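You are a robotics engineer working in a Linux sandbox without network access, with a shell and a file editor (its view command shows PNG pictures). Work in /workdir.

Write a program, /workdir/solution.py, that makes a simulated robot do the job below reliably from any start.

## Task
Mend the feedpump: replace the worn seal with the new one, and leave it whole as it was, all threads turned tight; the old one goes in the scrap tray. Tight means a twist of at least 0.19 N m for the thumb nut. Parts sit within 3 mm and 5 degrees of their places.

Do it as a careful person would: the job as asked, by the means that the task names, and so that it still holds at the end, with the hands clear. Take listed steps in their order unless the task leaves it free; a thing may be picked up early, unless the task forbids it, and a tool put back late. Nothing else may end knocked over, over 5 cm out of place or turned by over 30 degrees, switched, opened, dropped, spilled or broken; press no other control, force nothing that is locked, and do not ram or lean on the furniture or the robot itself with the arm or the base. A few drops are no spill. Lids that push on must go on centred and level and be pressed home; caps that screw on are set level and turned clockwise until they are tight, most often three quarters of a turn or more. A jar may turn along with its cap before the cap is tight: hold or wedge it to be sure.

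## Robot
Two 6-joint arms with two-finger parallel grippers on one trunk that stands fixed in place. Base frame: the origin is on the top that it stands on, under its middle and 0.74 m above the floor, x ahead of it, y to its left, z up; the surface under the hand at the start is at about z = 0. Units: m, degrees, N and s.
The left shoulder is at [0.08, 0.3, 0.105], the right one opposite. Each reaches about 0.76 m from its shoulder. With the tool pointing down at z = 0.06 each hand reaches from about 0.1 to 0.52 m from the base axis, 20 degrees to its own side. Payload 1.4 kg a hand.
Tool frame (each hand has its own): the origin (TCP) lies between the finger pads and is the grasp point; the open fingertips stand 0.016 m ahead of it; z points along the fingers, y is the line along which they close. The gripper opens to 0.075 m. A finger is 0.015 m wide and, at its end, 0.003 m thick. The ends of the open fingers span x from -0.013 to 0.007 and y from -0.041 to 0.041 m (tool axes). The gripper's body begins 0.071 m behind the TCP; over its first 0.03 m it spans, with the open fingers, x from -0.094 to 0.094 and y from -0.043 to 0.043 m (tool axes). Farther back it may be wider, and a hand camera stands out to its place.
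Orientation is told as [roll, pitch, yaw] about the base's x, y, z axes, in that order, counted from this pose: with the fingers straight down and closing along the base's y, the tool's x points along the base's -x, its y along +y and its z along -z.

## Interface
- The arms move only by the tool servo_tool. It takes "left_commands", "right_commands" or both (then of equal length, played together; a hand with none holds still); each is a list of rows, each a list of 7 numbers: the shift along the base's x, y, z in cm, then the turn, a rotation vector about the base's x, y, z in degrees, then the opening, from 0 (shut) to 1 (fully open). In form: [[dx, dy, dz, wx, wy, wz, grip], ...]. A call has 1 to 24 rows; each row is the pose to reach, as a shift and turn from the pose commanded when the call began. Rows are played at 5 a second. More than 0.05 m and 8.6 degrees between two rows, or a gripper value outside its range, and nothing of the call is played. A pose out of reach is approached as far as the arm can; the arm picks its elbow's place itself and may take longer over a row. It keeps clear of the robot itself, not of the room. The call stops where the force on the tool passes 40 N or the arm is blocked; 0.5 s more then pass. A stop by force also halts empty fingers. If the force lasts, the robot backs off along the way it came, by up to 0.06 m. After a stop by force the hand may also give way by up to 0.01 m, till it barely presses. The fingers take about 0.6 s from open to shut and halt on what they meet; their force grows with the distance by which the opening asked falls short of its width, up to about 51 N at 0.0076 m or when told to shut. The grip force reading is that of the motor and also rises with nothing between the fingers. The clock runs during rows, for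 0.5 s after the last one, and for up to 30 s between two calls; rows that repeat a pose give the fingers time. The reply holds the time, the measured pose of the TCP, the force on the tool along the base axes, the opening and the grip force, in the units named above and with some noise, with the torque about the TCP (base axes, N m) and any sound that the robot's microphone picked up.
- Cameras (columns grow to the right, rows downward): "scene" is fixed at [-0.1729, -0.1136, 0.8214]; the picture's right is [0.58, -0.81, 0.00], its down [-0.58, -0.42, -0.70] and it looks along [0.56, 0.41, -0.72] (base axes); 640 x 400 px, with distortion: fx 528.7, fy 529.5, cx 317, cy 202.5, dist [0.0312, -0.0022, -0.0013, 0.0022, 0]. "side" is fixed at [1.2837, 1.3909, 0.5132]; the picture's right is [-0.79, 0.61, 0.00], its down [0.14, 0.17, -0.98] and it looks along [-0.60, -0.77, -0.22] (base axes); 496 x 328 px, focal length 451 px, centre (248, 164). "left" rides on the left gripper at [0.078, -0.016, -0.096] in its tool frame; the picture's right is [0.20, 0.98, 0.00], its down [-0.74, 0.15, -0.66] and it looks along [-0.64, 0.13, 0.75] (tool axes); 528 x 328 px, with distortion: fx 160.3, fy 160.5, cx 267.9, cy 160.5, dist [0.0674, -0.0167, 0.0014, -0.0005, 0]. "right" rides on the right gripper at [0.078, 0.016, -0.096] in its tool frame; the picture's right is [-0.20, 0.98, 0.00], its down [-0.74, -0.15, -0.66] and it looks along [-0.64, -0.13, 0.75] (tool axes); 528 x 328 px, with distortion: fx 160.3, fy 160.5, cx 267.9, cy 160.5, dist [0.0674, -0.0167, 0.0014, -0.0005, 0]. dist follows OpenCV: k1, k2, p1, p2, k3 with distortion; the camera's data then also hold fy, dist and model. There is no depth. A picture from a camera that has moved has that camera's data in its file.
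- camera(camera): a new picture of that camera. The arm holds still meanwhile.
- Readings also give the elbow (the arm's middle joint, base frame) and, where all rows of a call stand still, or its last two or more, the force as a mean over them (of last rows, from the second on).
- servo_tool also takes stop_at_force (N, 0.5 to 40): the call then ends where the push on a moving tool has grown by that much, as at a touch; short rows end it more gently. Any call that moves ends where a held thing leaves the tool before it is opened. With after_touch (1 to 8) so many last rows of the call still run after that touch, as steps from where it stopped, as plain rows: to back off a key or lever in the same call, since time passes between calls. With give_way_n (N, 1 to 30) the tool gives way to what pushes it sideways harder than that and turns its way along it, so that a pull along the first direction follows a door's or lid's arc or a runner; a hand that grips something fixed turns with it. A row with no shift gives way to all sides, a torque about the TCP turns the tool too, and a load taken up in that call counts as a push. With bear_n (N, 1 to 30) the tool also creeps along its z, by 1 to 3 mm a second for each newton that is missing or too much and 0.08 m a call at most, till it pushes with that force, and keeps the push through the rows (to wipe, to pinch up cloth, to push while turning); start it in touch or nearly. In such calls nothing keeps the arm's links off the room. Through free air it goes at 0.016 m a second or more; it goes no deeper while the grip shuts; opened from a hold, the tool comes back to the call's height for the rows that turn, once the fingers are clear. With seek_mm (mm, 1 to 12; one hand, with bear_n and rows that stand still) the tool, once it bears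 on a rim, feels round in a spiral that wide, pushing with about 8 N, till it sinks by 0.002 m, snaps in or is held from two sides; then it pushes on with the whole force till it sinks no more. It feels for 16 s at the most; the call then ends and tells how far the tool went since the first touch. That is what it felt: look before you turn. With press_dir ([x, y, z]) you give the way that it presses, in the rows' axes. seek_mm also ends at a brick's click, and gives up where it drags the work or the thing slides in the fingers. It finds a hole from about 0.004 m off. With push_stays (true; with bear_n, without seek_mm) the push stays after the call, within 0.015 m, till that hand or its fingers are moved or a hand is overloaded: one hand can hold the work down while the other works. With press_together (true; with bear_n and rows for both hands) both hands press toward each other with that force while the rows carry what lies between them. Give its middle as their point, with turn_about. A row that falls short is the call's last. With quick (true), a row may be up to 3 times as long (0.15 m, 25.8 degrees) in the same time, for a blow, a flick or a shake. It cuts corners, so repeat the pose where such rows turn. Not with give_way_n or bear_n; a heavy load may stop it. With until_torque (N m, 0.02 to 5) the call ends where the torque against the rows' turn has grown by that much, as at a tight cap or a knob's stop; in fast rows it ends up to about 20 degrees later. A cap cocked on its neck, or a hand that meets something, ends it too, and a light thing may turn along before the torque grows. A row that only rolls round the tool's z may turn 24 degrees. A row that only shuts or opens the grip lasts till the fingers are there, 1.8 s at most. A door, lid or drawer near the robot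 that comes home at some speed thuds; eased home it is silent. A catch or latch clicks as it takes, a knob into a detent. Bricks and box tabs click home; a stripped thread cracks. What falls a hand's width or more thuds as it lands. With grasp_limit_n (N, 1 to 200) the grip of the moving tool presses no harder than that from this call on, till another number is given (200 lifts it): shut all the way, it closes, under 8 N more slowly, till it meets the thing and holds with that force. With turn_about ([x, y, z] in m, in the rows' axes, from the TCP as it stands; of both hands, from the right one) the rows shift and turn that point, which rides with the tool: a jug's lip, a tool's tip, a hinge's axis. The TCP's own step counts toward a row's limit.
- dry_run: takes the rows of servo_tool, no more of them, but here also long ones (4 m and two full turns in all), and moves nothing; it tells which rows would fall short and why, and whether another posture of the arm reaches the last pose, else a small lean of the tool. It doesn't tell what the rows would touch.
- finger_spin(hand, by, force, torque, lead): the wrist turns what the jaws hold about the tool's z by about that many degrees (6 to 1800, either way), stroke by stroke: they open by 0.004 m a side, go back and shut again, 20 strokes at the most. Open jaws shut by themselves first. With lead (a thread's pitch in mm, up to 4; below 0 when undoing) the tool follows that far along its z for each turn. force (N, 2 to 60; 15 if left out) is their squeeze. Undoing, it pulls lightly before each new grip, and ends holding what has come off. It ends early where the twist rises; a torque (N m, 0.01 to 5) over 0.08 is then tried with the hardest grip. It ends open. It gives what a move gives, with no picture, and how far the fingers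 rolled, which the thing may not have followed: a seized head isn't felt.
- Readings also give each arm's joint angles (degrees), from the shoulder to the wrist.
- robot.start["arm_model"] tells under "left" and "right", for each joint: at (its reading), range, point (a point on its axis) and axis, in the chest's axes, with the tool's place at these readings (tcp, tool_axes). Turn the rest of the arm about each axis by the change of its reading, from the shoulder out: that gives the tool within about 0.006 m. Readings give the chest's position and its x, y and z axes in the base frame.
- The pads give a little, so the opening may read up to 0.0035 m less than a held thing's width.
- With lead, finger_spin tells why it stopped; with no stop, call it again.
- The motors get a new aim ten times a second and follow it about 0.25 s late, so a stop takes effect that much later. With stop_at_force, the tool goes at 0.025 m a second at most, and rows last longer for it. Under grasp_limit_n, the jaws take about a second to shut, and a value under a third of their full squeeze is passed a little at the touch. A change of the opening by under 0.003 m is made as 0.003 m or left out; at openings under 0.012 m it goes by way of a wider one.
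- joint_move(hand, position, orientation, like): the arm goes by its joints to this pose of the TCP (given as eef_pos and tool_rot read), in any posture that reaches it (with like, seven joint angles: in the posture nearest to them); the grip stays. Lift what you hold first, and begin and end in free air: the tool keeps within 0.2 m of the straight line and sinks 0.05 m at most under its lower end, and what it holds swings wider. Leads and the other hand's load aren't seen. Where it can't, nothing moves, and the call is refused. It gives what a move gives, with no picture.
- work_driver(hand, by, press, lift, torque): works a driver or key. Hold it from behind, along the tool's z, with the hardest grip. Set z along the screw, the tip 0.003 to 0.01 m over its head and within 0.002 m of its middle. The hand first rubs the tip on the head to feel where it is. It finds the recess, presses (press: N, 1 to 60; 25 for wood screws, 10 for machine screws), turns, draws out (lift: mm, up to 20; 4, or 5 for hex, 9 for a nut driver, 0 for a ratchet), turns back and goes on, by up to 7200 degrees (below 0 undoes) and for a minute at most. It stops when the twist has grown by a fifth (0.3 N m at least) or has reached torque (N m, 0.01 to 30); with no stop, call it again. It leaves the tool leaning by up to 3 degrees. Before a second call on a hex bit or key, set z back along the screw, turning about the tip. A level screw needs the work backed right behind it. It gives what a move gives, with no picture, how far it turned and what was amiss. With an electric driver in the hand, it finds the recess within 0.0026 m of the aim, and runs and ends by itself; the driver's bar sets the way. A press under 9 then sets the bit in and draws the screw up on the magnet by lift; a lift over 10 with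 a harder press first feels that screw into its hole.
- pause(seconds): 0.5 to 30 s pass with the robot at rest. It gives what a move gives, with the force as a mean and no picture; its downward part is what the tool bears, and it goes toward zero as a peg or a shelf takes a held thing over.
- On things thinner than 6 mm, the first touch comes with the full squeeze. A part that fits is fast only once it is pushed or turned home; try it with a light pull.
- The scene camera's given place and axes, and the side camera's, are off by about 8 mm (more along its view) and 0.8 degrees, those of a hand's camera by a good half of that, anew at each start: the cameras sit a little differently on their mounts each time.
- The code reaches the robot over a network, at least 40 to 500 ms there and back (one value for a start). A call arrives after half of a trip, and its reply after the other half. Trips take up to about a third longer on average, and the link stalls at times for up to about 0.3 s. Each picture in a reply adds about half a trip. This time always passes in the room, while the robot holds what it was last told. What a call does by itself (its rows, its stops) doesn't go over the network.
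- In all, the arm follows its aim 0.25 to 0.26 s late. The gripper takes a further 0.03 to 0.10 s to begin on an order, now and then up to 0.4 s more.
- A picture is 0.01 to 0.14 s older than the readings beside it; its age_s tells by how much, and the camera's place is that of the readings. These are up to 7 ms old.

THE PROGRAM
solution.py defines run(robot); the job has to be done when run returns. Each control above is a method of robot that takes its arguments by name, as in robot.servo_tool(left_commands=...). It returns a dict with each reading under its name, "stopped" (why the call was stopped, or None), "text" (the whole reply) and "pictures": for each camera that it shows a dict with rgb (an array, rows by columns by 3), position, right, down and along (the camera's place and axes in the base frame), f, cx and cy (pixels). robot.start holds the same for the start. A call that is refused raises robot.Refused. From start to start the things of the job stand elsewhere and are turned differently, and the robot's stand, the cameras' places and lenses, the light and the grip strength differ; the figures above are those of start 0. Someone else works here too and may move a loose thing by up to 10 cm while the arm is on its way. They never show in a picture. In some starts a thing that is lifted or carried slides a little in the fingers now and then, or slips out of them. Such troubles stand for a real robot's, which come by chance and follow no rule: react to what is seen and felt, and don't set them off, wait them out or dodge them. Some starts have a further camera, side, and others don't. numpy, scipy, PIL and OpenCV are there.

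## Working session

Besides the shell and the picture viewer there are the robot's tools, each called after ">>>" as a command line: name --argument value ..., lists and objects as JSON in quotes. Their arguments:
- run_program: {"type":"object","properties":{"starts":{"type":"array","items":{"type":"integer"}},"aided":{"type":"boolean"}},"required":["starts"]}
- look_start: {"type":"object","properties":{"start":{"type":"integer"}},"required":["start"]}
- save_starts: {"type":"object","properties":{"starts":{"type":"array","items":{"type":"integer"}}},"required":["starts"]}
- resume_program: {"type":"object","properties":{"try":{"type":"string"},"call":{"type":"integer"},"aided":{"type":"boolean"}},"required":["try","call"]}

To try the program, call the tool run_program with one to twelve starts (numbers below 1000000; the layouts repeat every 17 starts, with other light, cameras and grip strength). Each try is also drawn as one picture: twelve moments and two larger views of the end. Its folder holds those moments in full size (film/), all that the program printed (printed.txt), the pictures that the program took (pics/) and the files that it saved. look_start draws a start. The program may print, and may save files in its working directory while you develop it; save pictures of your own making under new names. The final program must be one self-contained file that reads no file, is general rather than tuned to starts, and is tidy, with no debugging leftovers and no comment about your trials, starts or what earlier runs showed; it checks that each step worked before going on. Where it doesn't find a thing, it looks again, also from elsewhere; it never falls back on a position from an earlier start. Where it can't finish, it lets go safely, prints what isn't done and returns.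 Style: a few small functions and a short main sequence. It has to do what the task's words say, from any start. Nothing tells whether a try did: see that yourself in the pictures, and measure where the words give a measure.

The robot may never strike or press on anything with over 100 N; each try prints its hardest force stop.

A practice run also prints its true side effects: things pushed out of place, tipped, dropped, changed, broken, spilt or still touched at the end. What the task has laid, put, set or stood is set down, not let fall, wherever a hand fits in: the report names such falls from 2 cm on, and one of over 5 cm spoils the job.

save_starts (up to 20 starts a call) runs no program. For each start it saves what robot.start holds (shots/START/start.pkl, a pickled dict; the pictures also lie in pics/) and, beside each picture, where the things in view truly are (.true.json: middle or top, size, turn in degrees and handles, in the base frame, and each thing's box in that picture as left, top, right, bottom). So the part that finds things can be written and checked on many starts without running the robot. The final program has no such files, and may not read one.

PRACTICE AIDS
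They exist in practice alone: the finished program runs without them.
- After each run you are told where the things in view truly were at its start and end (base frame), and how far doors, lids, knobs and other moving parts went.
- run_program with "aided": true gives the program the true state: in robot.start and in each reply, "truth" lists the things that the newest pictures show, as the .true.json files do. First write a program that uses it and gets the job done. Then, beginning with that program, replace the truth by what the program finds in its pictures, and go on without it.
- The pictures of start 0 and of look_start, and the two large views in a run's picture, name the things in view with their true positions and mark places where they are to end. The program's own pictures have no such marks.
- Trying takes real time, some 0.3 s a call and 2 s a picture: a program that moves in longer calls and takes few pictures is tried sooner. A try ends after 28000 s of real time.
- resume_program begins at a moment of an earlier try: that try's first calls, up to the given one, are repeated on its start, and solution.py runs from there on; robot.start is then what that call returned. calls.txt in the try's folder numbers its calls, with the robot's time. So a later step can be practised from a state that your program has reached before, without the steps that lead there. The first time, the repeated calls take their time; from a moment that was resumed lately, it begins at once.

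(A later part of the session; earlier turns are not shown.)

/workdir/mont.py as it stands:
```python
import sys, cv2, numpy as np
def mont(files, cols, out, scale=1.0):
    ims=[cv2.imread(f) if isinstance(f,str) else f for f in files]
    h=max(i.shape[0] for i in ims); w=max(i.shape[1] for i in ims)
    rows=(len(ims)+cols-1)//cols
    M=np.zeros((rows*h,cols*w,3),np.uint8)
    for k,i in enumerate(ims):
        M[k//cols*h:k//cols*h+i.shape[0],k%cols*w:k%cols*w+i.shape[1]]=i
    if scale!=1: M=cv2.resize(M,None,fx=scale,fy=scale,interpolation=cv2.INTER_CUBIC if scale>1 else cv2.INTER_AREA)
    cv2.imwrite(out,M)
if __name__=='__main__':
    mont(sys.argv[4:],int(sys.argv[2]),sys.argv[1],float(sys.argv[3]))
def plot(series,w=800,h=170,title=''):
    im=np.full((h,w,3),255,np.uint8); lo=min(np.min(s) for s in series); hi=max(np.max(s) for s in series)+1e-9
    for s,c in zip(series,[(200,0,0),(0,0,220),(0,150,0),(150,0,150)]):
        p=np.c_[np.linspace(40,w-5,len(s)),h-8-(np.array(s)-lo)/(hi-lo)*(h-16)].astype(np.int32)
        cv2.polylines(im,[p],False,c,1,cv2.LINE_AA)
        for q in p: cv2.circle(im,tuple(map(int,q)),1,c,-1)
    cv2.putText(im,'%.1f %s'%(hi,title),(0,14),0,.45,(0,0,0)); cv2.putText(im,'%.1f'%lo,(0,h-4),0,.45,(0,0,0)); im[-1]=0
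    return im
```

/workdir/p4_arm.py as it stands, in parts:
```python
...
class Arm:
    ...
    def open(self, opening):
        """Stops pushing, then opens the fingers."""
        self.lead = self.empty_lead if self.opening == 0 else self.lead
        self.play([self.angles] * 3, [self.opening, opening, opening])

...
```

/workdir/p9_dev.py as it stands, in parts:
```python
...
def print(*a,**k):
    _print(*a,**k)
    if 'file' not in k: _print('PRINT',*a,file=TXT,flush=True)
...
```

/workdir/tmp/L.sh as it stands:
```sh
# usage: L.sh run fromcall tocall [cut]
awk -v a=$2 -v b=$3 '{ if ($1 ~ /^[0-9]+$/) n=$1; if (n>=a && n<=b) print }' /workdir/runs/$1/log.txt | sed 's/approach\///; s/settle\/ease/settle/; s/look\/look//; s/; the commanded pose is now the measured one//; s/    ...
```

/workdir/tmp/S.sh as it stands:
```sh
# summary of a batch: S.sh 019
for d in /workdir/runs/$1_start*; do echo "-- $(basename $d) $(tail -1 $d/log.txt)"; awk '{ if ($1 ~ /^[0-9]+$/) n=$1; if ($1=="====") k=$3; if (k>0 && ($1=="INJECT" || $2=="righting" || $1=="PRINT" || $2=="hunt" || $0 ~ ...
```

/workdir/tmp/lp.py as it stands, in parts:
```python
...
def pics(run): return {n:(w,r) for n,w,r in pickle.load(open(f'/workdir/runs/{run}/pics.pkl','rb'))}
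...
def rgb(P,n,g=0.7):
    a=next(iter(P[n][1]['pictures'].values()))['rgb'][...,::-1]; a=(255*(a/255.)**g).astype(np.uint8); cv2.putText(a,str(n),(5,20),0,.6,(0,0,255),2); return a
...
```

>>> run_program --starts '[240,241,242,243,244,245,246,247,248,249,250,270]'

```text
start 240: the program ran to its end; ended at 1247 s after 451 calls; force stops 0; side effects: none; picture: runs/036_start240/film.png
truly, at the start (base frame, m): wash block middle [0.322, 0.202, 0.054], turned -135.0 degrees; new seal middle [0.343, 0.349, 0.005], turned 82.0 degrees; pump head middle [0.322, 0.202, 0.082], turned -135.0 degrees; clamp bar middle [0.322, 0.202, 0.107], turned -135.0 degrees; thumb nut middle [0.342, 0.221, 0.117], turned -135.0 degrees; thumb nut middle [0.302, 0.182, 0.117], turned -135.0 degrees; pmp scrap top [0.18, 0.06, 0.004], turned -135.0 degrees; scrap tray middle [0.18, 0.06, 0.013], turned -135.0 degrees; leaflet middle [0.591, -0.003, 0.133], turned -122.0 degrees
truly, at the end (base frame, m): wash block middle [0.322, 0.202, 0.054], turned -135.0 degrees; pump head middle [0.322, 0.202, 0.082], turned -136.0 degrees; clamp bar middle [0.322, 0.202, 0.106], turned -135.0 degrees; thumb nut middle [0.342, 0.221, 0.117], turned 116.0 degrees; thumb nut middle [0.302, 0.182, 0.117], turned 33.0 degrees; worn seal middle [0.181, 0.056, 0.009], turned 137.0 degrees; pmp scrap top [0.18, 0.06, 0.004], turned -135.0 degrees; scrap tray middle [0.18, 0.06, 0.013], turned -135.0 degrees; leaflet middle [0.591, -0.003, 0.133], turned -122.0 degrees
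take off the thumb nut: stopped in row 17 (left hand): the held thing left the tool; the commanded pose is now the measured one
The pump has its new seal and is whole again.

start 241: the program ran to its end; ended at 1176 s after 441 calls; force stops 0; side effects: none; picture: runs/036_start241/film.png
truly, at the start (base frame, m): wash block middle [0.357, 0.237, 0.054], turned -135.0 degrees; new seal middle [0.437, 0.362, 0.005], turned 142.0 degrees; pump head middle [0.357, 0.237, 0.082], turned -135.0 degrees; clamp bar middle [0.357, 0.237, 0.106], turned -135.0 degrees; thumb nut middle [0.377, 0.257, 0.117], turned -136.0 degrees; thumb nut middle [0.337, 0.217, 0.117], turned -135.0 degrees; pmp scrap top [0.216, 0.095, 0.004], turned -135.0 degrees; leaflet middle [0.595, 0.077, 0.133], turned -146.0 degrees; scrap tray middle [0.216, 0.095, 0.013], turned -135.0 degrees
truly, at the end (base frame, m): wash block middle [0.357, 0.237, 0.054], turned -135.0 degrees; pump head middle [0.357, 0.237, 0.082], turned -136.0 degrees; clamp bar middle [0.357, 0.236, 0.106], turned -135.0 degrees; thumb nut middle [0.377, 0.257, 0.117], turned 113.0 degrees; thumb nut middle [0.337, 0.217, 0.117], turned 149.0 degrees; worn seal middle [0.218, 0.094, 0.009], turned -135.0 degrees; pmp scrap top [0.216, 0.095, 0.004], turned -135.0 degrees; scrap tray middle [0.216, 0.095, 0.013], turned -135.0 degrees; leaflet middle [0.595, 0.077, 0.133], turned -146.0 degrees
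The pump has its new seal and is whole again.

start 242: the program ran to its end; ended at 1421 s after 496 calls; force stops 0; side effects: none; picture: runs/036_start242/film.png
truly, at the start (base frame, m): wash block middle [0.322, 0.202, 0.054], turned -135.0 degrees; new seal middle [0.478, 0.231, 0.005], turned 175.0 degrees; pump head middle [0.322, 0.202, 0.082], turned -135.0 degrees; clamp bar middle [0.322, 0.202, 0.107], turned -135.0 degrees; thumb nut middle [0.342, 0.221, 0.117], turned -135.0 degrees; thumb nut middle [0.302, 0.182, 0.117], turned -135.0 degrees; pmp scrap top [0.18, 0.06, 0.004], turned -135.0 degrees; leaflet middle [0.532, -0.002, 0.133], turned -138.0 degrees; scrap tray middle [0.18, 0.06, 0.013], turned -135.0 degrees
truly, at the end (base frame, m): wash block middle [0.322, 0.201, 0.054], turned -135.0 degrees; new seal middle [0.322, 0.201, 0.075], turned 117.0 degrees; pump head middle [0.322, 0.202, 0.082], turned -135.0 degrees; clamp bar middle [0.322, 0.201, 0.106], turned -135.0 degrees; thumb nut middle [0.342, 0.221, 0.117], turned 71.0 degrees; thumb nut middle [0.302, 0.182, 0.117], turned 130.0 degrees; worn seal middle [0.181, 0.056, 0.009], turned -133.0 degrees; pmp scrap top [0.18, 0.06, 0.004], turned -135.0 degrees; scrap tray middle [0.18, 0.06, 0.013], turned -135.0 degrees; leaflet middle [0.532, -0.002, 0.133], turned -138.0 degrees
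take off the pump head: stopped in row 6 (left hand): the held thing left the tool; the commanded pose is now the measured one
The pump has its new seal and is whole again.

start 243: the program ran to its end; ended at 1424 s after 516 calls; force stops 0; side effects: none; picture: runs/036_start243/film.png
truly, at the start (base frame, m): wash block middle [0.322, 0.202, 0.054], turned -135.0 degrees; new seal middle [0.423, 0.25, 0.005], turned 78.0 degrees; pump head middle [0.322, 0.202, 0.082], turned -135.0 degrees; clamp bar middle [0.322, 0.202, 0.107], turned -135.0 degrees; thumb nut middle [0.342, 0.221, 0.117], turned -135.0 degrees; thumb nut middle [0.302, 0.182, 0.117], turned -135.0 degrees; pmp scrap top [0.18, 0.06, 0.004], turned -135.0 degrees; leaflet middle [0.506, -0.03, 0.133], turned -145.0 degrees; scrap tray middle [0.18, 0.06, 0.013], turned -135.0 degrees
truly, at the end (base frame, m): wash block middle [0.322, 0.202, 0.054], turned -135.0 degrees; new seal middle [0.322, 0.201, 0.075], turned 58.0 degrees; pump head middle [0.321, 0.202, 0.082], turned -135.0 degrees; clamp bar middle [0.321, 0.201, 0.106], turned -135.0 degrees; thumb nut middle [0.342, 0.221, 0.117], turned 133.0 degrees; thumb nut middle [0.302, 0.182, 0.117], turned -61.0 degrees; worn seal middle [0.182, 0.06, 0.009], turned -135.0 degrees; pmp scrap top [0.18, 0.06, 0.004], turned -135.0 degrees; leaflet middle [0.506, -0.03, 0.133], turned -145.0 degrees; scrap tray middle [0.18, 0.06, 0.013], turned -135.0 degrees
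take off the thumb nut: stopped in row 18 (left hand): the held thing left the tool; the commanded pose is now the measured one
fit the clamp bar: stopped in row 3 (left hand): the held thing left the tool; the commanded pose is now the measured one
The pump has its new seal and is whole again.

start 244: the program ran to its end; ended at 1417 s after 461 calls; force stops 0; side effects: none; picture: runs/036_start244/film.png
truly, at the start (base frame, m): wash block middle [0.392, 0.272, 0.054], turned -135.0 degrees; new seal middle [0.29, 0.298, 0.005], turned 59.0 degrees; pump head middle [0.392, 0.272, 0.082], turned -135.0 degrees; clamp bar middle [0.392, 0.272, 0.107], turned -135.0 degrees; thumb nut middle [0.412, 0.292, 0.117], turned -135.0 degrees; thumb nut middle [0.373, 0.252, 0.117], turned -135.0 degrees; pmp scrap top [0.251, 0.131, 0.004], turned -135.0 degrees; scrap tray middle [0.251, 0.131, 0.013], turned -135.0 degrees; leaflet middle [0.71, 0.053, 0.133], turned -132.0 degrees
truly, at the end (base frame, m): wash block middle [0.392, 0.272, 0.054], turned -135.0 degrees; new seal middle [0.392, 0.272, 0.075], turned 0.0 degrees; pump head middle [0.393, 0.272, 0.082], turned -136.0 degrees; clamp bar middle [0.392, 0.272, 0.106], turned -136.0 degrees; thumb nut middle [0.412, 0.292, 0.117], turned 136.0 degrees; thumb nut middle [0.373, 0.252, 0.117], turned 40.0 degrees; worn seal middle [0.255, 0.131, 0.009], turned -136.0 degrees; pmp scrap top [0.251, 0.131, 0.004], turned -135.0 degrees; scrap tray middle [0.251, 0.131, 0.013], turned -135.0 degrees; leaflet middle [0.71, 0.053, 0.133], turned -132.0 degrees
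The pump has its new seal and is whole again.

start 245: the program ran to its end; ended at 1365 s after 472 calls; force stops 0; side effects: none; picture: runs/036_start245/film.png
truly, at the start (base frame, m): wash block middle [0.322, 0.202, 0.054], turned -135.0 degrees; new seal middle [0.237, 0.152, 0.005], turned -180.0 degrees; pump head middle [0.322, 0.202, 0.082], turned -135.0 degrees; clamp bar middle [0.322, 0.202, 0.107], turned -135.0 degrees; thumb nut middle [0.342, 0.221, 0.117], turned -135.0 degrees; thumb nut middle [0.302, 0.182, 0.117], turned -135.0 degrees; pmp scrap top [0.18, 0.06, 0.004], turned -135.0 degrees; scrap tray middle [0.18, 0.06, 0.013], turned -135.0 degrees; leaflet middle [0.634, 0.029, 0.133], turned -140.0 degrees
truly, at the end (base frame, m): wash block middle [0.321, 0.202, 0.054], turned -135.0 degrees; new seal middle [0.322, 0.201, 0.075], turned -179.0 degrees; pump head middle [0.322, 0.202, 0.082], turned -135.0 degrees; clamp bar middle [0.321, 0.201, 0.106], turned -135.0 degrees; thumb nut middle [0.342, 0.221, 0.117], turned 119.0 degrees; thumb nut middle [0.302, 0.182, 0.117], turned 116.0 degrees; worn seal middle [0.183, 0.055, 0.009], turned 135.0 degrees; pmp scrap top [0.18, 0.06, 0.004], turned -135.0 degrees; scrap tray middle [0.18, 0.06, 0.013], turned -135.0 degrees; leaflet middle [0.634, 0.029, 0.133], turned -140.0 degrees
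The pump has its new seal and is whole again.

start 246: the program ran to its end; ended at 1315 s after 472 calls; force stops 0; side effects: none; picture: runs/036_start246/film.png
truly, at the start (base frame, m): wash block middle [0.357, 0.308, 0.054], turned -135.0 degrees; new seal middle [0.314, 0.423, 0.005], turned -97.0 degrees; pump head middle [0.357, 0.308, 0.082], turned -135.0 degrees; clamp bar middle [0.357, 0.308, 0.107], turned -135.0 degrees; thumb nut middle [0.377, 0.327, 0.117], turned -135.0 degrees; thumb nut middle [0.337, 0.288, 0.117], turned -135.0 degrees; pmp scrap top [0.216, 0.166, 0.004], turned -135.0 degrees; scrap tray middle [0.216, 0.166, 0.013], turned -135.0 degrees; leaflet middle [0.504, 0.001, 0.133], turned -127.0 degrees
truly, at the end (base frame, m): wash block middle [0.357, 0.308, 0.054], turned -135.0 degrees; new seal middle [0.357, 0.308, 0.075], turned -173.0 degrees; pump head middle [0.357, 0.308, 0.082], turned -135.0 degrees; clamp bar middle [0.357, 0.307, 0.106], turned -135.0 degrees; thumb nut middle [0.377, 0.327, 0.117], turned 145.0 degrees; thumb nut middle [0.337, 0.288, 0.117], turned -4.0 degrees; worn seal middle [0.219, 0.167, 0.009], turned -133.0 degrees; pmp scrap top [0.216, 0.166, 0.004], turned -135.0 degrees; scrap tray middle [0.216, 0.166, 0.013], turned -135.0 degrees; leaflet middle [0.504, 0.001, 0.133], turned -127.0 degrees
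The pump has its new seal and is whole again.

start 247: the program ran to its end; ended at 1246 s after 444 calls; force stops 0; side effects: none; picture: runs/036_start247/film.png
truly, at the start (base frame, m): wash block middle [0.322, 0.202, 0.054], turned -135.0 degrees; new seal middle [0.485, 0.246, 0.005], turned -46.0 degrees; pump head middle [0.322, 0.202, 0.082], turned -135.0 degrees; clamp bar middle [0.322, 0.202, 0.107], turned -135.0 degrees; thumb nut middle [0.342, 0.221, 0.117], turned -135.0 degrees; thumb nut middle [0.302, 0.182, 0.117], turned -135.0 degrees; pmp scrap top [0.18, 0.06, 0.004], turned -135.0 degrees; scrap tray middle [0.18, 0.06, 0.013], turned -135.0 degrees; leaflet middle [0.552, -0.043, 0.133], turned -145.0 degrees
truly, at the end (base frame, m): wash block middle [0.322, 0.202, 0.054], turned -135.0 degrees; new seal middle [0.322, 0.201, 0.075], turned -7.0 degrees; pump head middle [0.322, 0.202, 0.082], turned -135.0 degrees; clamp bar middle [0.322, 0.201, 0.106], turned -135.0 degrees; thumb nut middle [0.342, 0.221, 0.117], turned 84.0 degrees; thumb nut middle [0.302, 0.182, 0.117], turned 115.0 degrees; worn seal middle [0.181, 0.055, 0.009], turned 135.0 degrees; pmp scrap top [0.18, 0.06, 0.004], turned -135.0 degrees; scrap tray middle [0.18, 0.06, 0.013], turned -135.0 degrees; leaflet middle [0.552, -0.043, 0.133], turned -145.0 degrees
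The pump has its new seal and is whole again.

start 248: the program ran to its end; ended at 1605 s after 527 calls; force stops 0; side effects: none; picture: runs/036_start248/film.png
truly, at the start (base frame, m): wash block middle [0.322, 0.343, 0.054], turned -135.0 degrees; new seal middle [0.251, 0.38, 0.005], turned -42.0 degrees; pump head middle [0.322, 0.343, 0.082], turned -135.0 degrees; clamp bar middle [0.322, 0.343, 0.106], turned -135.0 degrees; thumb nut middle [0.342, 0.363, 0.117], turned -135.0 degrees; thumb nut middle [0.302, 0.323, 0.117], turned -135.0 degrees; pmp scrap top [0.18, 0.202, 0.004], turned -135.0 degrees; leaflet middle [0.439, 0.111, 0.133], turned -116.0 degrees; scrap tray middle [0.18, 0.202, 0.013], turned -135.0 degrees
truly, at the end (base frame, m): wash block middle [0.322, 0.343, 0.054], turned -135.0 degrees; new seal middle [0.322, 0.343, 0.075], turned -135.0 degrees; pump head middle [0.322, 0.343, 0.082], turned -135.0 degrees; clamp bar middle [0.322, 0.343, 0.106], turned -135.0 degrees; thumb nut middle [0.342, 0.363, 0.117], turned 65.0 degrees; thumb nut middle [0.302, 0.323, 0.117], turned 67.0 degrees; worn seal middle [0.185, 0.2, 0.009], turned -133.0 degrees; pmp scrap top [0.18, 0.201, 0.004], turned -135.0 degrees; scrap tray middle [0.18, 0.201, 0.013], turned -135.0 degrees; leaflet middle [0.489, 0.075, 0.133], turned -126.0 degrees
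screw on a thumb nut: the pump was not where it had been
screw on a thumb nut: the pump was not where it had been
screw on a thumb nut: the pump was not where it had been
The pump has its new seal and is whole again.

start 249: the program ran to its end; ended at 2106 s after 628 calls; force stops 0; side effects: none; picture: runs/036_start249/film.png
truly, at the start (base frame, m): wash block middle [0.357, 0.237, 0.054], turned -135.0 degrees; new seal middle [0.506, 0.493, 0.005], turned -143.0 degrees; pump head middle [0.357, 0.237, 0.082], turned -135.0 degrees; clamp bar middle [0.357, 0.237, 0.107], turned -135.0 degrees; thumb nut middle [0.377, 0.257, 0.117], turned -135.0 degrees; thumb nut middle [0.337, 0.217, 0.117], turned -135.0 degrees; pmp scrap top [0.216, 0.095, 0.004], turned -135.0 degrees; scrap tray middle [0.216, 0.095, 0.013], turned -135.0 degrees; leaflet middle [0.504, -0.015, 0.133], turned -115.0 degrees
truly, at the end (base frame, m): wash block middle [0.357, 0.237, 0.054], turned -135.0 degrees; pump head middle [0.357, 0.237, 0.082], turned 44.0 degrees; clamp bar middle [0.357, 0.237, 0.106], turned -135.0 degrees; thumb nut middle [0.337, 0.217, 0.117], turned 10.0 degrees; thumb nut middle [0.377, 0.257, 0.117], turned 132.0 degrees; worn seal middle [0.219, 0.096, 0.009], turned -133.0 degrees; pmp scrap top [0.216, 0.095, 0.004], turned -135.0 degrees; scrap tray middle [0.216, 0.095, 0.013], turned -135.0 degrees; leaflet middle [0.556, -0.024, 0.133], turned -120.0 degrees
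take off the thumb nut: stopped in row 2 (left hand): the held thing left the tool; the commanded pose is now the measured one
fit the pump head: stopped in row 7 (left hand): the held thing left the tool; the commanded pose is now the measured one
fit the clamp bar: the pump was not where it had been
The pump has its new seal and is whole again.

start 250: the program ran to its end; ended at 1369 s after 503 calls; force stops 0; side effects: none; picture: runs/036_start250/film.png
truly, at the start (base frame, m): wash block middle [0.357, 0.237, 0.054], turned -135.0 degrees; new seal middle [0.338, 0.457, 0.005], turned 29.0 degrees; pump head middle [0.357, 0.237, 0.082], turned -135.0 degrees; clamp bar middle [0.357, 0.237, 0.107], turned -135.0 degrees; thumb nut middle [0.377, 0.257, 0.117], turned -135.0 degrees; thumb nut middle [0.337, 0.217, 0.117], turned -135.0 degrees; pmp scrap top [0.216, 0.095, 0.004], turned -135.0 degrees; scrap tray middle [0.216, 0.095, 0.013], turned -135.0 degrees; leaflet middle [0.69, 0.022, 0.133], turned -134.0 degrees
truly, at the end (base frame, m): wash block middle [0.357, 0.237, 0.054], turned -135.0 degrees; new seal middle [0.357, 0.237, 0.075], turned -57.0 degrees; pump head middle [0.357, 0.237, 0.082], turned -136.0 degrees; clamp bar middle [0.357, 0.237, 0.106], turned -135.0 degrees; thumb nut middle [0.377, 0.257, 0.117], turned 127.0 degrees; thumb nut middle [0.337, 0.217, 0.117], turned 121.0 degrees; worn seal middle [0.217, 0.094, 0.009], turned -135.0 degrees; pmp scrap top [0.216, 0.095, 0.004], turned -135.0 degrees; scrap tray middle [0.216, 0.095, 0.013], turned -135.0 degrees; leaflet middle [0.69, 0.022, 0.133], turned -134.0 degrees
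The pump has its new seal and is whole again.

start 270: the program ran to its end; ended at 1897 s after 710 calls; force stops 0; side effects: none; picture: runs/036_start270/film.png
truly, at the start (base frame, m): wash block middle [0.235, -0.08, 0.054], turned -90.0 degrees; new seal middle [0.222, 0.154, 0.005], turned -41.0 degrees; pump head middle [0.235, -0.08, 0.082], turned -90.0 degrees; clamp bar middle [0.235, -0.08, 0.107], turned -90.0 degrees; thumb nut middle [0.235, -0.052, 0.117], turned -90.0 degrees; thumb nut middle [0.235, -0.108, 0.117], turned -90.0 degrees; pmp scrap top [0.235, -0.28, 0.004], turned -90.0 degrees; scrap tray middle [0.235, -0.28, 0.013], turned -90.0 degrees; leaflet middle [0.564, -0.105, 0.133], turned -80.0 degrees
truly, at the end (base frame, m): wash block middle [0.235, -0.08, 0.054], turned -90.0 degrees; new seal middle [0.235, -0.08, 0.075], turned 60.0 degrees; pump head middle [0.235, -0.08, 0.082], turned -90.0 degrees; clamp bar middle [0.235, -0.08, 0.106], turned -90.0 degrees; thumb nut middle [0.235, -0.052, 0.117], turned -145.0 degrees; thumb nut middle [0.235, -0.108, 0.117], turned 120.0 degrees; worn seal middle [0.24, -0.283, 0.009], turned 180.0 degrees; pmp scrap top [0.235, -0.28, 0.004], turned -90.0 degrees; scrap tray middle [0.235, -0.28, 0.013], turned -90.0 degrees; leaflet middle [0.564, -0.105, 0.133], turned -80.0 degrees
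take off the thumb nut: a thumb nut does not come off
The pump has its new seal and is whole again.
```

```bash
cd /workdir/tmp && sh S.sh 036 140 14 | grep -v "^0 "
```

```text
-- 036_start240 END call 451 t 1247.3 cpu 200
2 115 PRINT take off the thumb nut: stopped in row 17 (left hand): the held thing left the tool; the commanded pose is now the measured one
2 124 . hunt thumb nut [-119.3 23.7 0. ][ 0. 0. 141.9]
-- 036_start241 END call 441 t 1175.7 cpu 185
-- 036_start242 END call 496 t 1420.5 cpu 287
4 147 PRINT take off the pump head: stopped in row 6 (left hand): the held thing left the tool; the commanded pose is now the measured one
4 156 . hunt pump head [ 5.9 2.9 62.9][ 0. 0. -0.]
4 180 . hunt pump head [-150.6 -119.9 0. ][ 0. 0. -0.9]
-- 036_start243 END call 516 t 1423.7 cpu 291
1 65 PRINT take off the thumb nut: stopped in row 18 (left hand): the held thing left the tool; the commanded pose is now the measured one
1 74 . hunt thumb nut [-107.5 -13.9 13.3][180. 0. -41.1]
1 74 . righting [-116.3 -19.4 18.2][ 0. -38. 48.9] comf -1.5 rest tilt 100
1 94 . hunt thumb nut [-146.1 -40.5 13.6][-114.5 89.5 -69.1]
1 94 . righting [-138. -29.6 28.1][ 0. 20. 65.9] comf -0.1 rest tilt 30
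1 116 . hunt thumb nut [-148.6 -37.9 0. ][ 0. 0. 130.7]
10 314 PRINT fit the clamp bar: stopped in row 3 (left hand): the held thing left the tool; the commanded pose is now the measured one
10 324 . hunt clamp bar [ 40.1 -139.7 0. ][0. 0. 1.]
-- 036_start244 END call 461 t 1416.8 cpu 193
-- 036_start245 END call 472 t 1365.2 cpu 295
7 203 . hunt new seal [115.7 -7.3 0. ][ 0. 0. 130.3]
9 248 . check pump head False [0.08, 0.03, 0.09, 0.1, 0.05, 0.08] [-142.1 -119.4 0. ][ 0. 0. -0.]
9 260 . hunt pump head [-228.9 -103.4 0. ][0. 0. 4.2]
-- 036_start246 END call 472 t 1314.7 cpu 196
-- 036_start247 END call 444 t 1245.9 cpu 188
-- 036_start248 END call 527 t 1604.7 cpu 303
7 204 . hunt new seal [ -4.9 119.2 0. ][ 0. 0. -40.8]
12 417 PRINT screw on a thumb nut: the pump was not where it had been
-- 036_start249 END call 628 t 2105.7 cpu 552
1 63 PRINT take off the thumb nut: stopped in row 2 (left hand): the held thing left the tool; the commanded pose is now the measured one
1 82 . hunt thumb nut [-28.3 -73.9 0. ][ 0. 0. -50.3]
9 254 PRINT fit the pump head: stopped in row 7 (left hand): the held thing left the tool; the commanded pose is now the measured one
9 275 . hunt pump head [-113.5 -92.4 0. ][ 0. 0. 170.9]
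9 275 . righting [-86.9 -96.7 24.5][ 0. 0. -9.1] comf -0.4 rest tilt 0
9 312 . hunt pump head [-117.8 -119.1 0. ][ 0. 0. -0.1]
10 375 PRINT fit the clamp bar: the pump was not where it had been
10 396 . hunt clamp bar [ 134.9 -102.7 0. ][ 0. 0. 179.9]
12 488 . righting [33.5 78.2 22.9][-0. 20. 9.8] comf -6.2 rest tilt 0
12 514 . hunt thumb nut [-139.8 -38.3 0. ][ 0. 0. 127.]
-- 036_start250 END call 503 t 1369.0 cpu 206
-- 036_start270 END call 710 t 1896.9 cpu 248
1 200 PRINT take off the thumb nut: a thumb nut does not come off
```

```bash
cd /workdir/tmp && sh L.sh 036_start249 240 400 150 "settle lead|fit_pump|lookouts|travel/go|/settle|touch_down/ease"
```

```text
240 t756 put_on/leave_fitted/let_go/rise/move [ 1. 0.3 113.8][-0.3 0.1 0.4] F [-2 0 -1] w33.6 g0 
==== step 9 fit the pump head call 240 cpu 156
246 PIC pick_up/look_at/ 
 . check pump head True [0.49, 0.5, 0.48, 0.49, 0.5, 0.46] [-117.5 -100. 2.2][0. 0. 0.4]
 . touch_down 1.1
248 PIC pick_up/ 
 . check pump head True [0.44, 0.44, 0.43, 0.41, 0.45, 0.24] [-118.9 -101.5 3. ][ 0. 0. -0.6]
249 t780 pick_up/ease [-151.6 -101.1 20.8][ -0.2 -20.1 -0.6] F [-1 2 -1] w51.6 g0 
250 t782 pick_up/hold/hold/shut [-151.6 -100.6 20.8][ -0. -20.2 -0.7] F [-2 2 1] w40.0 g59 
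 . hold pump head part in tool [-24.6 0. 28. ]
251 t784 lift/move [-151.8 -94.9 27.9][ 1.8 -20. -1.4] F [-1 1 -6] w40.0 g60 
PRINT fit the pump head: stopped in row 7 (left hand): the held thing left the tool
255 t794 recover/get_clear/open [-107. -87.4 93. ][ -1.5 -20.5 0. ] F [0 0 0] w38.0 g0 
256 t798 recover/get_clear/back_off/ease [-106.6 -87.5 116.7][ -1.3 -20.6 -0.1] F [0 0 0] w38.0 g0 
 . rank 13 leads [ 17. -195. 18.] t64 1.09; [ 13. -186. 18.] t64 1.04;
 . rank 19 leads [-114. -92. 0.] t1 1.41; [ 17. -195. 18.] t64 1.17;
 . hunt pump head [-113.5 -92.4 0. ][ 0. 0. 170.9]
 . righting [-86.9 -96.7 24.5][ 0. 0. -9.1] comf -0.4 rest tilt 0
278 PIC pick_up/put_right/look_at/ 
 . check pump head True [0.37, 0.39, 0.38, 0.37, 0.37, 0.36] [-116.1 -92.6 0.6][ 0. 0. 170.6]
 . touch_down -4.1
281 t974 pick_up/put_right/hold/hold/shut [-89.9 -98. 21. ][-0.1 -0. -9.3] F [-1 0 0] w39.6 g60 
 . hold pump head part in tool [26.7 0. 20.3]
282 t975 pick_up/put_right/lift/move [-88.9 -96.5 29.9][ 0.9 0. -9.2] F [-4 1 -5] w39.6 g59 
 . free_spot [-120. -120. 0.][0. 0. 0.]
289 PIC pick_up/put_right/set_down/bring/ 
 . bring [0.38, 0.38, 0.38, 0.24, 0.25] [26.7 0. 20.3]
 . touch_down 2.3
293 t1011 pick_up/put_right/set_down/let_go/open [-149.4 -120.3 22.5][ 0.6 -0.2 179.7] F [1 0 0] w52.8 g0 
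294 t1013 pick_up/put_right/set_down/let_go/rise/move [-149.8 -120.8 68.2][ -0.2 -0.2 179.6] F [ 1 -1 -2] w52.8 g0 
 . rank 1 leads [-188. -7. 17.] t35 0.44;
 . rank 14 leads [ -10. -227. 8.] t19 0.81; [-164. -284. 38.] t90 0.75;
 . rank 25 leads [-118. -119. 1.] t0 1.52; [-118. -119. -0.] t0 1.52;
 . hunt pump head [-117.8 -119.1 0. ][ 0. 0. -0.1]
316 PIC pick_up/look_at/ 
 . check pump head True [0.55, 0.55, 0.56, 0.55, 0.55, 0.56] [-119.3 -119.6 1.5][ 0. 0. -1.5]
 . touch_down 2.0
318 PIC pick_up/ 
 . check pump head True [0.49, 0.43, 0.49, 0.5, 0.51, 0.32] [-120.4 -119.5 2.7][ 0. 0. -0.8]
319 t1206 pick_up/ease [-152. -119.2 20.8][ -0.3 -20. -1. ] F [0 1 0] w52.8 g0 
320 t1208 pick_up/hold/hold/shut [-151.9 -119.3 20.9][ -0.3 -20. -0.8] F [0 1 0] w39.6 g59 
 . hold pump head part in tool [-23.4 0. 27.9]
321 t1209 lift/move [-151.6 -113.1 29. ][ 1.7 -19.9 -1.5] F [-1 1 -6] w39.6 g60 
325 PIC put_on/bring/ 
 . bring [0.56, 0.67, 0.67, 0.27, 0.21] [-23.9 0.5 28.8]
328 PIC put_on/align/see_pump/ 
330 PIC put_on/align/see_pump/ 
 . align pump head [0.46, 0.62] in tool [-24.2 0.6 29. ] at [ -0.6 0.4 128.9][ 0.2 0. -0. ]
331 t1238 put_on/ease [-33.3 -0.8 138.6][ -0.2 -20.5 -0.3] F [ 0 0 -4] w39.6 g59 
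 . touch_down 0.6
334 t1246 put_on/leave_fitted/let_go/open [-33. -0.1 81.4][ -0.7 -20.7 -0.1] F [ 0 -2 0] w52.8 g0 
335 t1248 put_on/leave_fitted/let_go/rise/move [-32.8 0.5 128.9][ -0.2 -20.4 -0.2] F [ 0 -2 -2] w52.8 g0 
==== step 10 fit the clamp bar call 335 cpu 419
341 PIC pick_up/look_at/ 
 . check clamp bar True [0.66, 0.67, 0.67, 0.67, 0.67, 0.67] [ 80.8 -119.2 1.6][ 0. 0. -0.5]
 . touch_down 1.3
343 PIC pick_up/ 
 . check clamp bar True [0.57, 0.51, 0.59, 0.61, 0.57, 0.6] [ 80. -119.4 1.9][ 0. 0. -0.4]
344 t1270 pick_up/ease [ 72.2 -119.7 20.5][ -0.1 -15.2 -0.5] F [-1 0 2] w37.6 g0 
345 t1272 pick_up/hold/hold/shut [ 72.1 -119.5 20.5][ 0. -15.2 -0.6] F [-1 2 1] w24.8 g59 
 . hold clamp bar part in tool [-2.8 -0. 20. ]
346 t1273 lift/move [ 71. -117.9 34. ][ 0.8 -14.7 -0.8] F [-2 0 -1] w24.8 g59 
 . bring [] [-2.8 -0. 20. ]
354 PIC put_on/align/see_pump/ 
355 t1299 put_on/align/see_pump/rise/move [ -3.2 -0.2 179.2][ -0.9 -15.7 0.6] F [-3 0 -4] w24.8 g59 
357 PIC put_on/align/see_pump/measure_pump/ 
359 PIC put_on/align/see_pump/measure_pump/ 
362 PIC put_on/align/see_pump/measure_pump/ 
366 PIC put_on/align/see_pump/measure_pump/ 
370 PIC put_on/align/see_pump/measure_pump/ 
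375 PIC put_on/align/see_pump/measure_pump/ 
 . measure_pump [352. 236.5] 6 views, offsets [ 0. -1.3 0.8 0.6 -0.1 2.4]
PRINT fit the clamp bar: the pump was not where it had been
376 t1355 recover/get_clear/lift/move [ -1.2 2.9 174.5][ -1.3 -0.2 -136.1] F [ 0 -1 -1] w24.8 g59 
 . free_spot [ 140. -100. 0.][ 0. 0. -0.]
 . bring [0.43, 0.39, 0.38, 0.45, 0.43, 0.43] [-2.8 -0. 20. ]
 . touch_down 0.6
382 t1374 recover/get_clear/set_down/let_go/open [132. -98.9 19.6][ 0.2 -15.2 -0.1] F [-1 1 0] w38.0 g0 
383 t1375 recover/get_clear/set_down/let_go/rise/move [ 132.4 -100.2 37.2][ -0.6 -15.3 0.1] F [ 0 1 -2] w38.0 g0 
384 t1377 recover/get_clear/open [ 132.5 -100.3 36.8][ -0.9 -15.4 0.2] F [-1 1 0] w48.8 g0 
385 t1380 recover/get_clear/back_off/ease [ 132.6 -100.1 62.1][ -1.4 -15.4 0.3] F [0 0 0] w48.8 g0 
 . rank 9 leads [ 135. -103. -0.] t0 2.08; [ 135. -103. -0.] t0 2.07;
 . hunt clamp bar [ 134.9 -102.7 0. ][ 0. 0. 179.9]
399 PIC pick_up/look_at/ 
 . check clamp bar True [0.72, 0.73, 0.24, 0.73, 0.72, 0.71] [ 138.3 -100.6 0.6][ 0. 0. 179.6]
 . touch_down 1.2
```

```bash
cd /workdir/tmp && cat lp.py; sh L.sh 036_start248 405 470 170 "settle lead|travel/go|/settle|touch_down/ease"
```

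```text
exec(open('/workdir/tmp/base.py').read())
class Un(pickle.Unpickler):
    def persistent_load(s,k): return RB if k=='robot' else globals()[k]
class R: pass
RB=R()
def state(run,k): return Un(open(f'/workdir/runs/{run}/state{k}.pkl','rb')).load()[0]
def pics(run): return {n:(w,r) for n,w,r in pickle.load(open(f'/workdir/runs/{run}/pics.pkl','rb'))}
def view(j,P,n):
    RB.camera=lambda camera:P[n][1]
    return j.look()
def rgb(P,n,g=0.7):
    a=next(iter(P[n][1]['pictures'].values()))['rgb'][...,::-1]; a=(255*(a/255.)**g).astype(np.uint8); cv2.putText(a,str(n),(5,20),0,.6,(0,0,255),2); return a
def things(r):
    t=r.get('truth',[]); return t['things'] if isinstance(t,dict) else t
def load(run,name): return Un(open(f'/workdir/runs/{run}/{name}.pkl','rb')).load()[0]
def true_pump(P): return next(pose((t['centre'][0]*1000,t['centre'][1]*1000,0),(0,0,t['yaw'])) for n in P for t in things(P[n][1]) if t['name']=='wash block')
def _ga(s,k):
    if k in('middle','size','surface') and 'corners' in s.__dict__:
        Solid.__init__(s,s.corners,s.lines,s.colour); return s.__dict__[k]
    raise AttributeError(k)
Solid.__getattr__=_ga
405 t1198 tighten/twist_home/surround/see_pump/rise/move [ 27.6 0.9 182.6][-1.2 -1.4 8.7] F [ 1 0 -1] w37.6 g0 
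407 PIC tighten/twist_home/surround/see_pump/measure_pump/ 
 . fit_pump 0.45 [-0.1 0.4 -0.6 -0. 0. 0. ]
 . fit_pump 0.42 [ 0.5 1.7 0.8 -0.2 0. 0.2]
409 PIC tighten/twist_home/surround/see_pump/measure_pump/ 
 . fit_pump 0.45 [-0.1 -0.2 -0.4 0.1 -0. 0. ]
 . fit_pump 0.45 [ 0.3 1.3 -1.6 -0. 0.1 -0.6]
411 PIC tighten/twist_home/surround/see_pump/measure_pump/ 
 . fit_pump 0.42 [ 0.1 -0. 0.4 -0. 0. -0. ]
 . fit_pump 0.42 [-1.4 0.3 -0.1 0.1 -0.1 0.4]
413 PIC tighten/twist_home/surround/see_pump/measure_pump/ 
 . fit_pump 0.33 [-0. -0. -0. 0. -0. -0.]
 . fit_pump 0.47 [-1.5 0.1 0.2 0.2 -0.4 0.3]
415 PIC tighten/twist_home/surround/see_pump/measure_pump/ 
 . fit_pump 0.43 [ 0. -0. -0.4 0.1 0. 0. ]
 . fit_pump 0.43 [ 0.9 -0.1 -0. 0.1 -0.2 0.2]
417 PIC tighten/twist_home/surround/see_pump/measure_pump/ 
 . fit_pump 0.46 [-0.1 -0. 0. 0. -0.1 0. ]
 . fit_pump 0.46 [-0.1 1.3 -1.1 -0.3 0.2 -0.5]
 . measure_pump [304.6 341.1] 5 views, offsets [-0. -1.8 2.1 2.5 -0.2 -0.2]
PRINT screw on a thumb nut: the pump was not where it had been
418 t1255 recover/get_clear/open [ 0.6 -4.5 159.8][ 0. 0.1 64.9] F [-1 -1 -2] w48.8 g0 
419 t1259 recover/get_clear/back_off/ease [ 0.4 -3.9 184.9][-0.7 0.3 65. ] F [ 0 -1 -2] w48.8 g0 
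422 PIC tighten/twist_home/surround/see_pump/ 
 . fit_pump 0.35 [-0.2 -1.7 -0.3 0.4 -0.4 -0. ]
423 t1268 tighten/twist_home/surround/see_pump/rise/move [ 28.3 -1.2 182.5][-1.3 -0.9 9.3] F [-1 0 -2] w37.6 g0 
425 PIC tighten/twist_home/surround/see_pump/measure_pump/ 
 . fit_pump 0.44 [ 0. 0.5 -0.2 -0.1 0.1 0. ]
 . fit_pump 0.42 [-0.2 0.9 0.5 -0.1 -0.1 0. ]
427 PIC tighten/twist_home/surround/see_pump/measure_pump/ 
 . fit_pump 0.49 [ 0.2 0.1 0.1 -0. 0.1 -0. ]
 . fit_pump 0.48 [ 0.9 1.9 -1. -0.1 0.1 -0.6]
429 PIC tighten/twist_home/surround/see_pump/measure_pump/ 
 . fit_pump 0.43 [-0. 0.2 -0.2 -0. 0. 0.1]
 . fit_pump 0.42 [-1.4 -0.7 -0.9 0.2 -0. 0.4]
431 PIC tighten/twist_home/surround/see_pump/measure_pump/ 
 . fit_pump 0.44 [-0.2 -0.8 -0.3 0.9 -0.1 0.1]
 . fit_pump 0.44 [-0.5 0.4 -0.3 0.1 -0.5 0.1]
433 PIC tighten/twist_home/surround/see_pump/measure_pump/ 
 . fit_pump 0.37 [ 0.1 0.1 -0.4 0. 0.1 -0. ]
 . fit_pump 0.45 [ 1.2 -0.8 0.4 0. -0.2 0.2]
435 PIC tighten/twist_home/surround/see_pump/measure_pump/ 
 . fit_pump 0.42 [ 0. 0.1 0.2 -0. -0. 0. ]
 . fit_pump 0.42 [-0.8 0.8 -0.3 -0.4 0.3 -0.5]
 . measure_pump [304.4 341.4] 6 views, offsets [-0. -1.8 2.1 2.5 -0.2 -0.3]
PRINT screw on a thumb nut: the pump was not where it had been
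436 t1327 recover/get_clear/open [ 0.5 -3.1 156.7][-0.2 -0.5 64.8] F [0 0 0] w48.8 g0 
437 t1331 recover/get_clear/back_off/ease [ 1.1 -2.6 181.1][-0.4 -0.9 64.9] F [0 0 0] w48.8 g0 
440 PIC tighten/twist_home/surround/see_pump/ 
 . fit_pump 0.36 [ 0.5 0. -1.2 0.2 -0.2 0.2]
441 t1340 tighten/twist_home/surround/see_pump/rise/move [ 28.2 -1.1 182. ][-1.1 -0.9 9.4] F [-2 0 -2] w37.6 g0 
443 PIC tighten/twist_home/surround/see_pump/measure_pump/ 
 . fit_pump 0.46 [ 0.4 -0.1 0.8 -0.1 0.1 -0.1]
 . fit_pump 0.41 [-0.3 0.9 0.9 0. -0.1 0.2]
445 PIC tighten/twist_home/surround/see_pump/measure_pump/ 
 . fit_pump 0.47 [ 0.2 0.2 0.4 -0.1 0. 0. ]
 . fit_pump 0.47 [-0. 2.2 -1.8 -0.2 0.2 -0.6]
447 PIC tighten/twist_home/surround/see_pump/measure_pump/ 
 . fit_pump 0.45 [-0. 0. -0. 0. 0. 0.]
 . fit_pump 0.45 [-1.6 -1.2 -0.7 0.5 -0.1 0.2]
449 PIC tighten/twist_home/surround/see_pump/measure_pump/ 
 . fit_pump 0.34 [-0. -0.3 0.8 0.1 0. -0. ]
 . fit_pump 0.45 [-0.2 0.7 0.5 -0.2 -0.3 0.2]
451 PIC tighten/twist_home/surround/see_pump/measure_pump/ 
 . fit_pump 0.42 [-0.1 -1. 0.2 0.9 -0.1 0.2]
 . fit_pump 0.45 [ 1.2 -0.5 -0.2 0.1 -0.2 0.2]
453 PIC tighten/twist_home/surround/see_pump/measure_pump/ 
 . fit_pump 0.43 [ 0. 0.2 0.3 -0.1 0. -0. ]
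 . fit_pump 0.43 [-1.3 0.8 -0.3 -0.4 0.2 -0.4]
 . measure_pump [304.3 341.7] 6 views, offsets [ 0. -1.8 2.1 2.5 -0.1 -0.2]
PRINT screw on a thumb nut: the pump was not where it had been
454 t1395 recover/get_clear/open [ 0.3 3.2 159.1][ -0.1 -0.8 -115.7] F [-1 -1 -2] w48.8 g0 
455 t1399 recover/get_clear/back_off/ease [ 1.6 2. 183.8][ -1. -0.8 -115.8] F [-1 -1 -2] w48.8 g0 
458 PIC tighten/twist_home/surround/see_pump/ 
 . fit_pump 0.44 [-0.6 -0.3 -0.3 -0.3 0.1 0.1]
460 t1412 tighten/twist_home/shut [ 28.7 -1.5 132.1][ 0.5 0.3 -178.5] F [ 0 -1 0] w24.8 g51 
461 t1413 tighten/twist_home [ 29.1 -1.6 132. ][ 0.5 0.3 179.5] F [2 1 0] w24.8 g50 stopped in row 4 (left hand): the torque grew by the amount asked ['stopped in row 4 (
462 t1415 tighten/twist_home/open [ 29.2 -1.3 132. ][ 0.5 0.3 179.5] F [ 0 -1 -1] w37.6 g0 
463 t1418 tighten/twist_home/back_off/ease [ 29.8 -0.8 155.3][ 0.5 0.4 179.9] F [-1 -1 0] w37.6 g0 
464 PIC tighten/stands_proud/see_pump/ 
 . fit_pump 0.47 [ 0.2 0.3 -0.6 -0.2 0.3 -0.1]
 . stands_proud False [0.46, 0.47] [ 28.2 -0.1 111.6][0. 0. 0.]
==== step 13 tighten a thumb nut again call 464 cpu 288
467 PIC tighten/twist_home/surround/see_pump/ 
 . fit_pump 0.43 [-0.9 0.5 -0.9 -0.1 0.1 -0.1]
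469 t1432 tighten/twist_home/shut [-27. -1. 132.1][ 0.1 0.2 -170.7] F [ 1 -1 0] w24.4 g51 
470 t1436 tighten/twist_home [-28.2 -1. 132.1][ -0.3 0.4 110.3] F [2 0 0] w24.4 g51 
```

```bash
cd /workdir/tmp && cat base.py | head -20; cat > t7.py <<'EOF'
exec(open('lp.py').read())
P=pics('036_start249'); ns=[n for n in P if 256<n<316]
print(ns)
ims=[rgb(P,n) for n in ns][:12]
while len(ims)%3: ims.append(0*ims[0])
cv2.imwrite('a.png',np.vstack([np.hstack(ims[i:i+3]) for i in range(0,len(ims),3)]))
P=pics('036_start248'); cv2.imwrite('b.png',np.hstack([rgb(P,n,1) for n in (422,425,458)]))
EOF
python3 t7.py
```

```text
import sys; sys.path.insert(0,'/workdir')
import os
for _f in ('p1_shapes','p2_view','p3_things','p4_arm','p5_job'):
    if os.path.exists('/workdir/'+_f+'.py'): exec(open('/workdir/'+_f+'.py').read())
import pickle,glob,json,time
from mont import mont,plot
np.set_printoptions(precision=2, suppress=True, linewidth=200)
def shot(s):
    st=pickle.load(open(f'/workdir/shots/{s}/start.pkl','rb')); tr={}
    for f in glob.glob(f'/workdir/shots/{s}/pics/*.true.json')+glob.glob(f'/workdir/shots/{s%17}/pics/*.true.json'):
        for t in json.load(open(f))['things']:
            if 'centre' in t: tr.setdefault(t['name'],pose((t['centre'][0]*1000,t['centre'][1]*1000,0),(0,0,t['yaw'])))
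    tr['pump']=tr.get('wash block',tr.get('pump head'))
    return st,tr
def draw(v,items,s=5,box=None,half=80,g=0.7):
    pts=[v.project(carry(T,e[:,:3])) for e,T in items]
    if box is None:
        c=np.vstack(pts); c=(c.min(0)+c.max(0))/2
    else: c=np.array(box)
    o=np.clip((c-half).astype(int),0,v.size-2*half)
[260, 263, 265, 267, 271, 275, 278, 289, 296, 298, 300, 302, 304, 306, 308, 310, 312]
```

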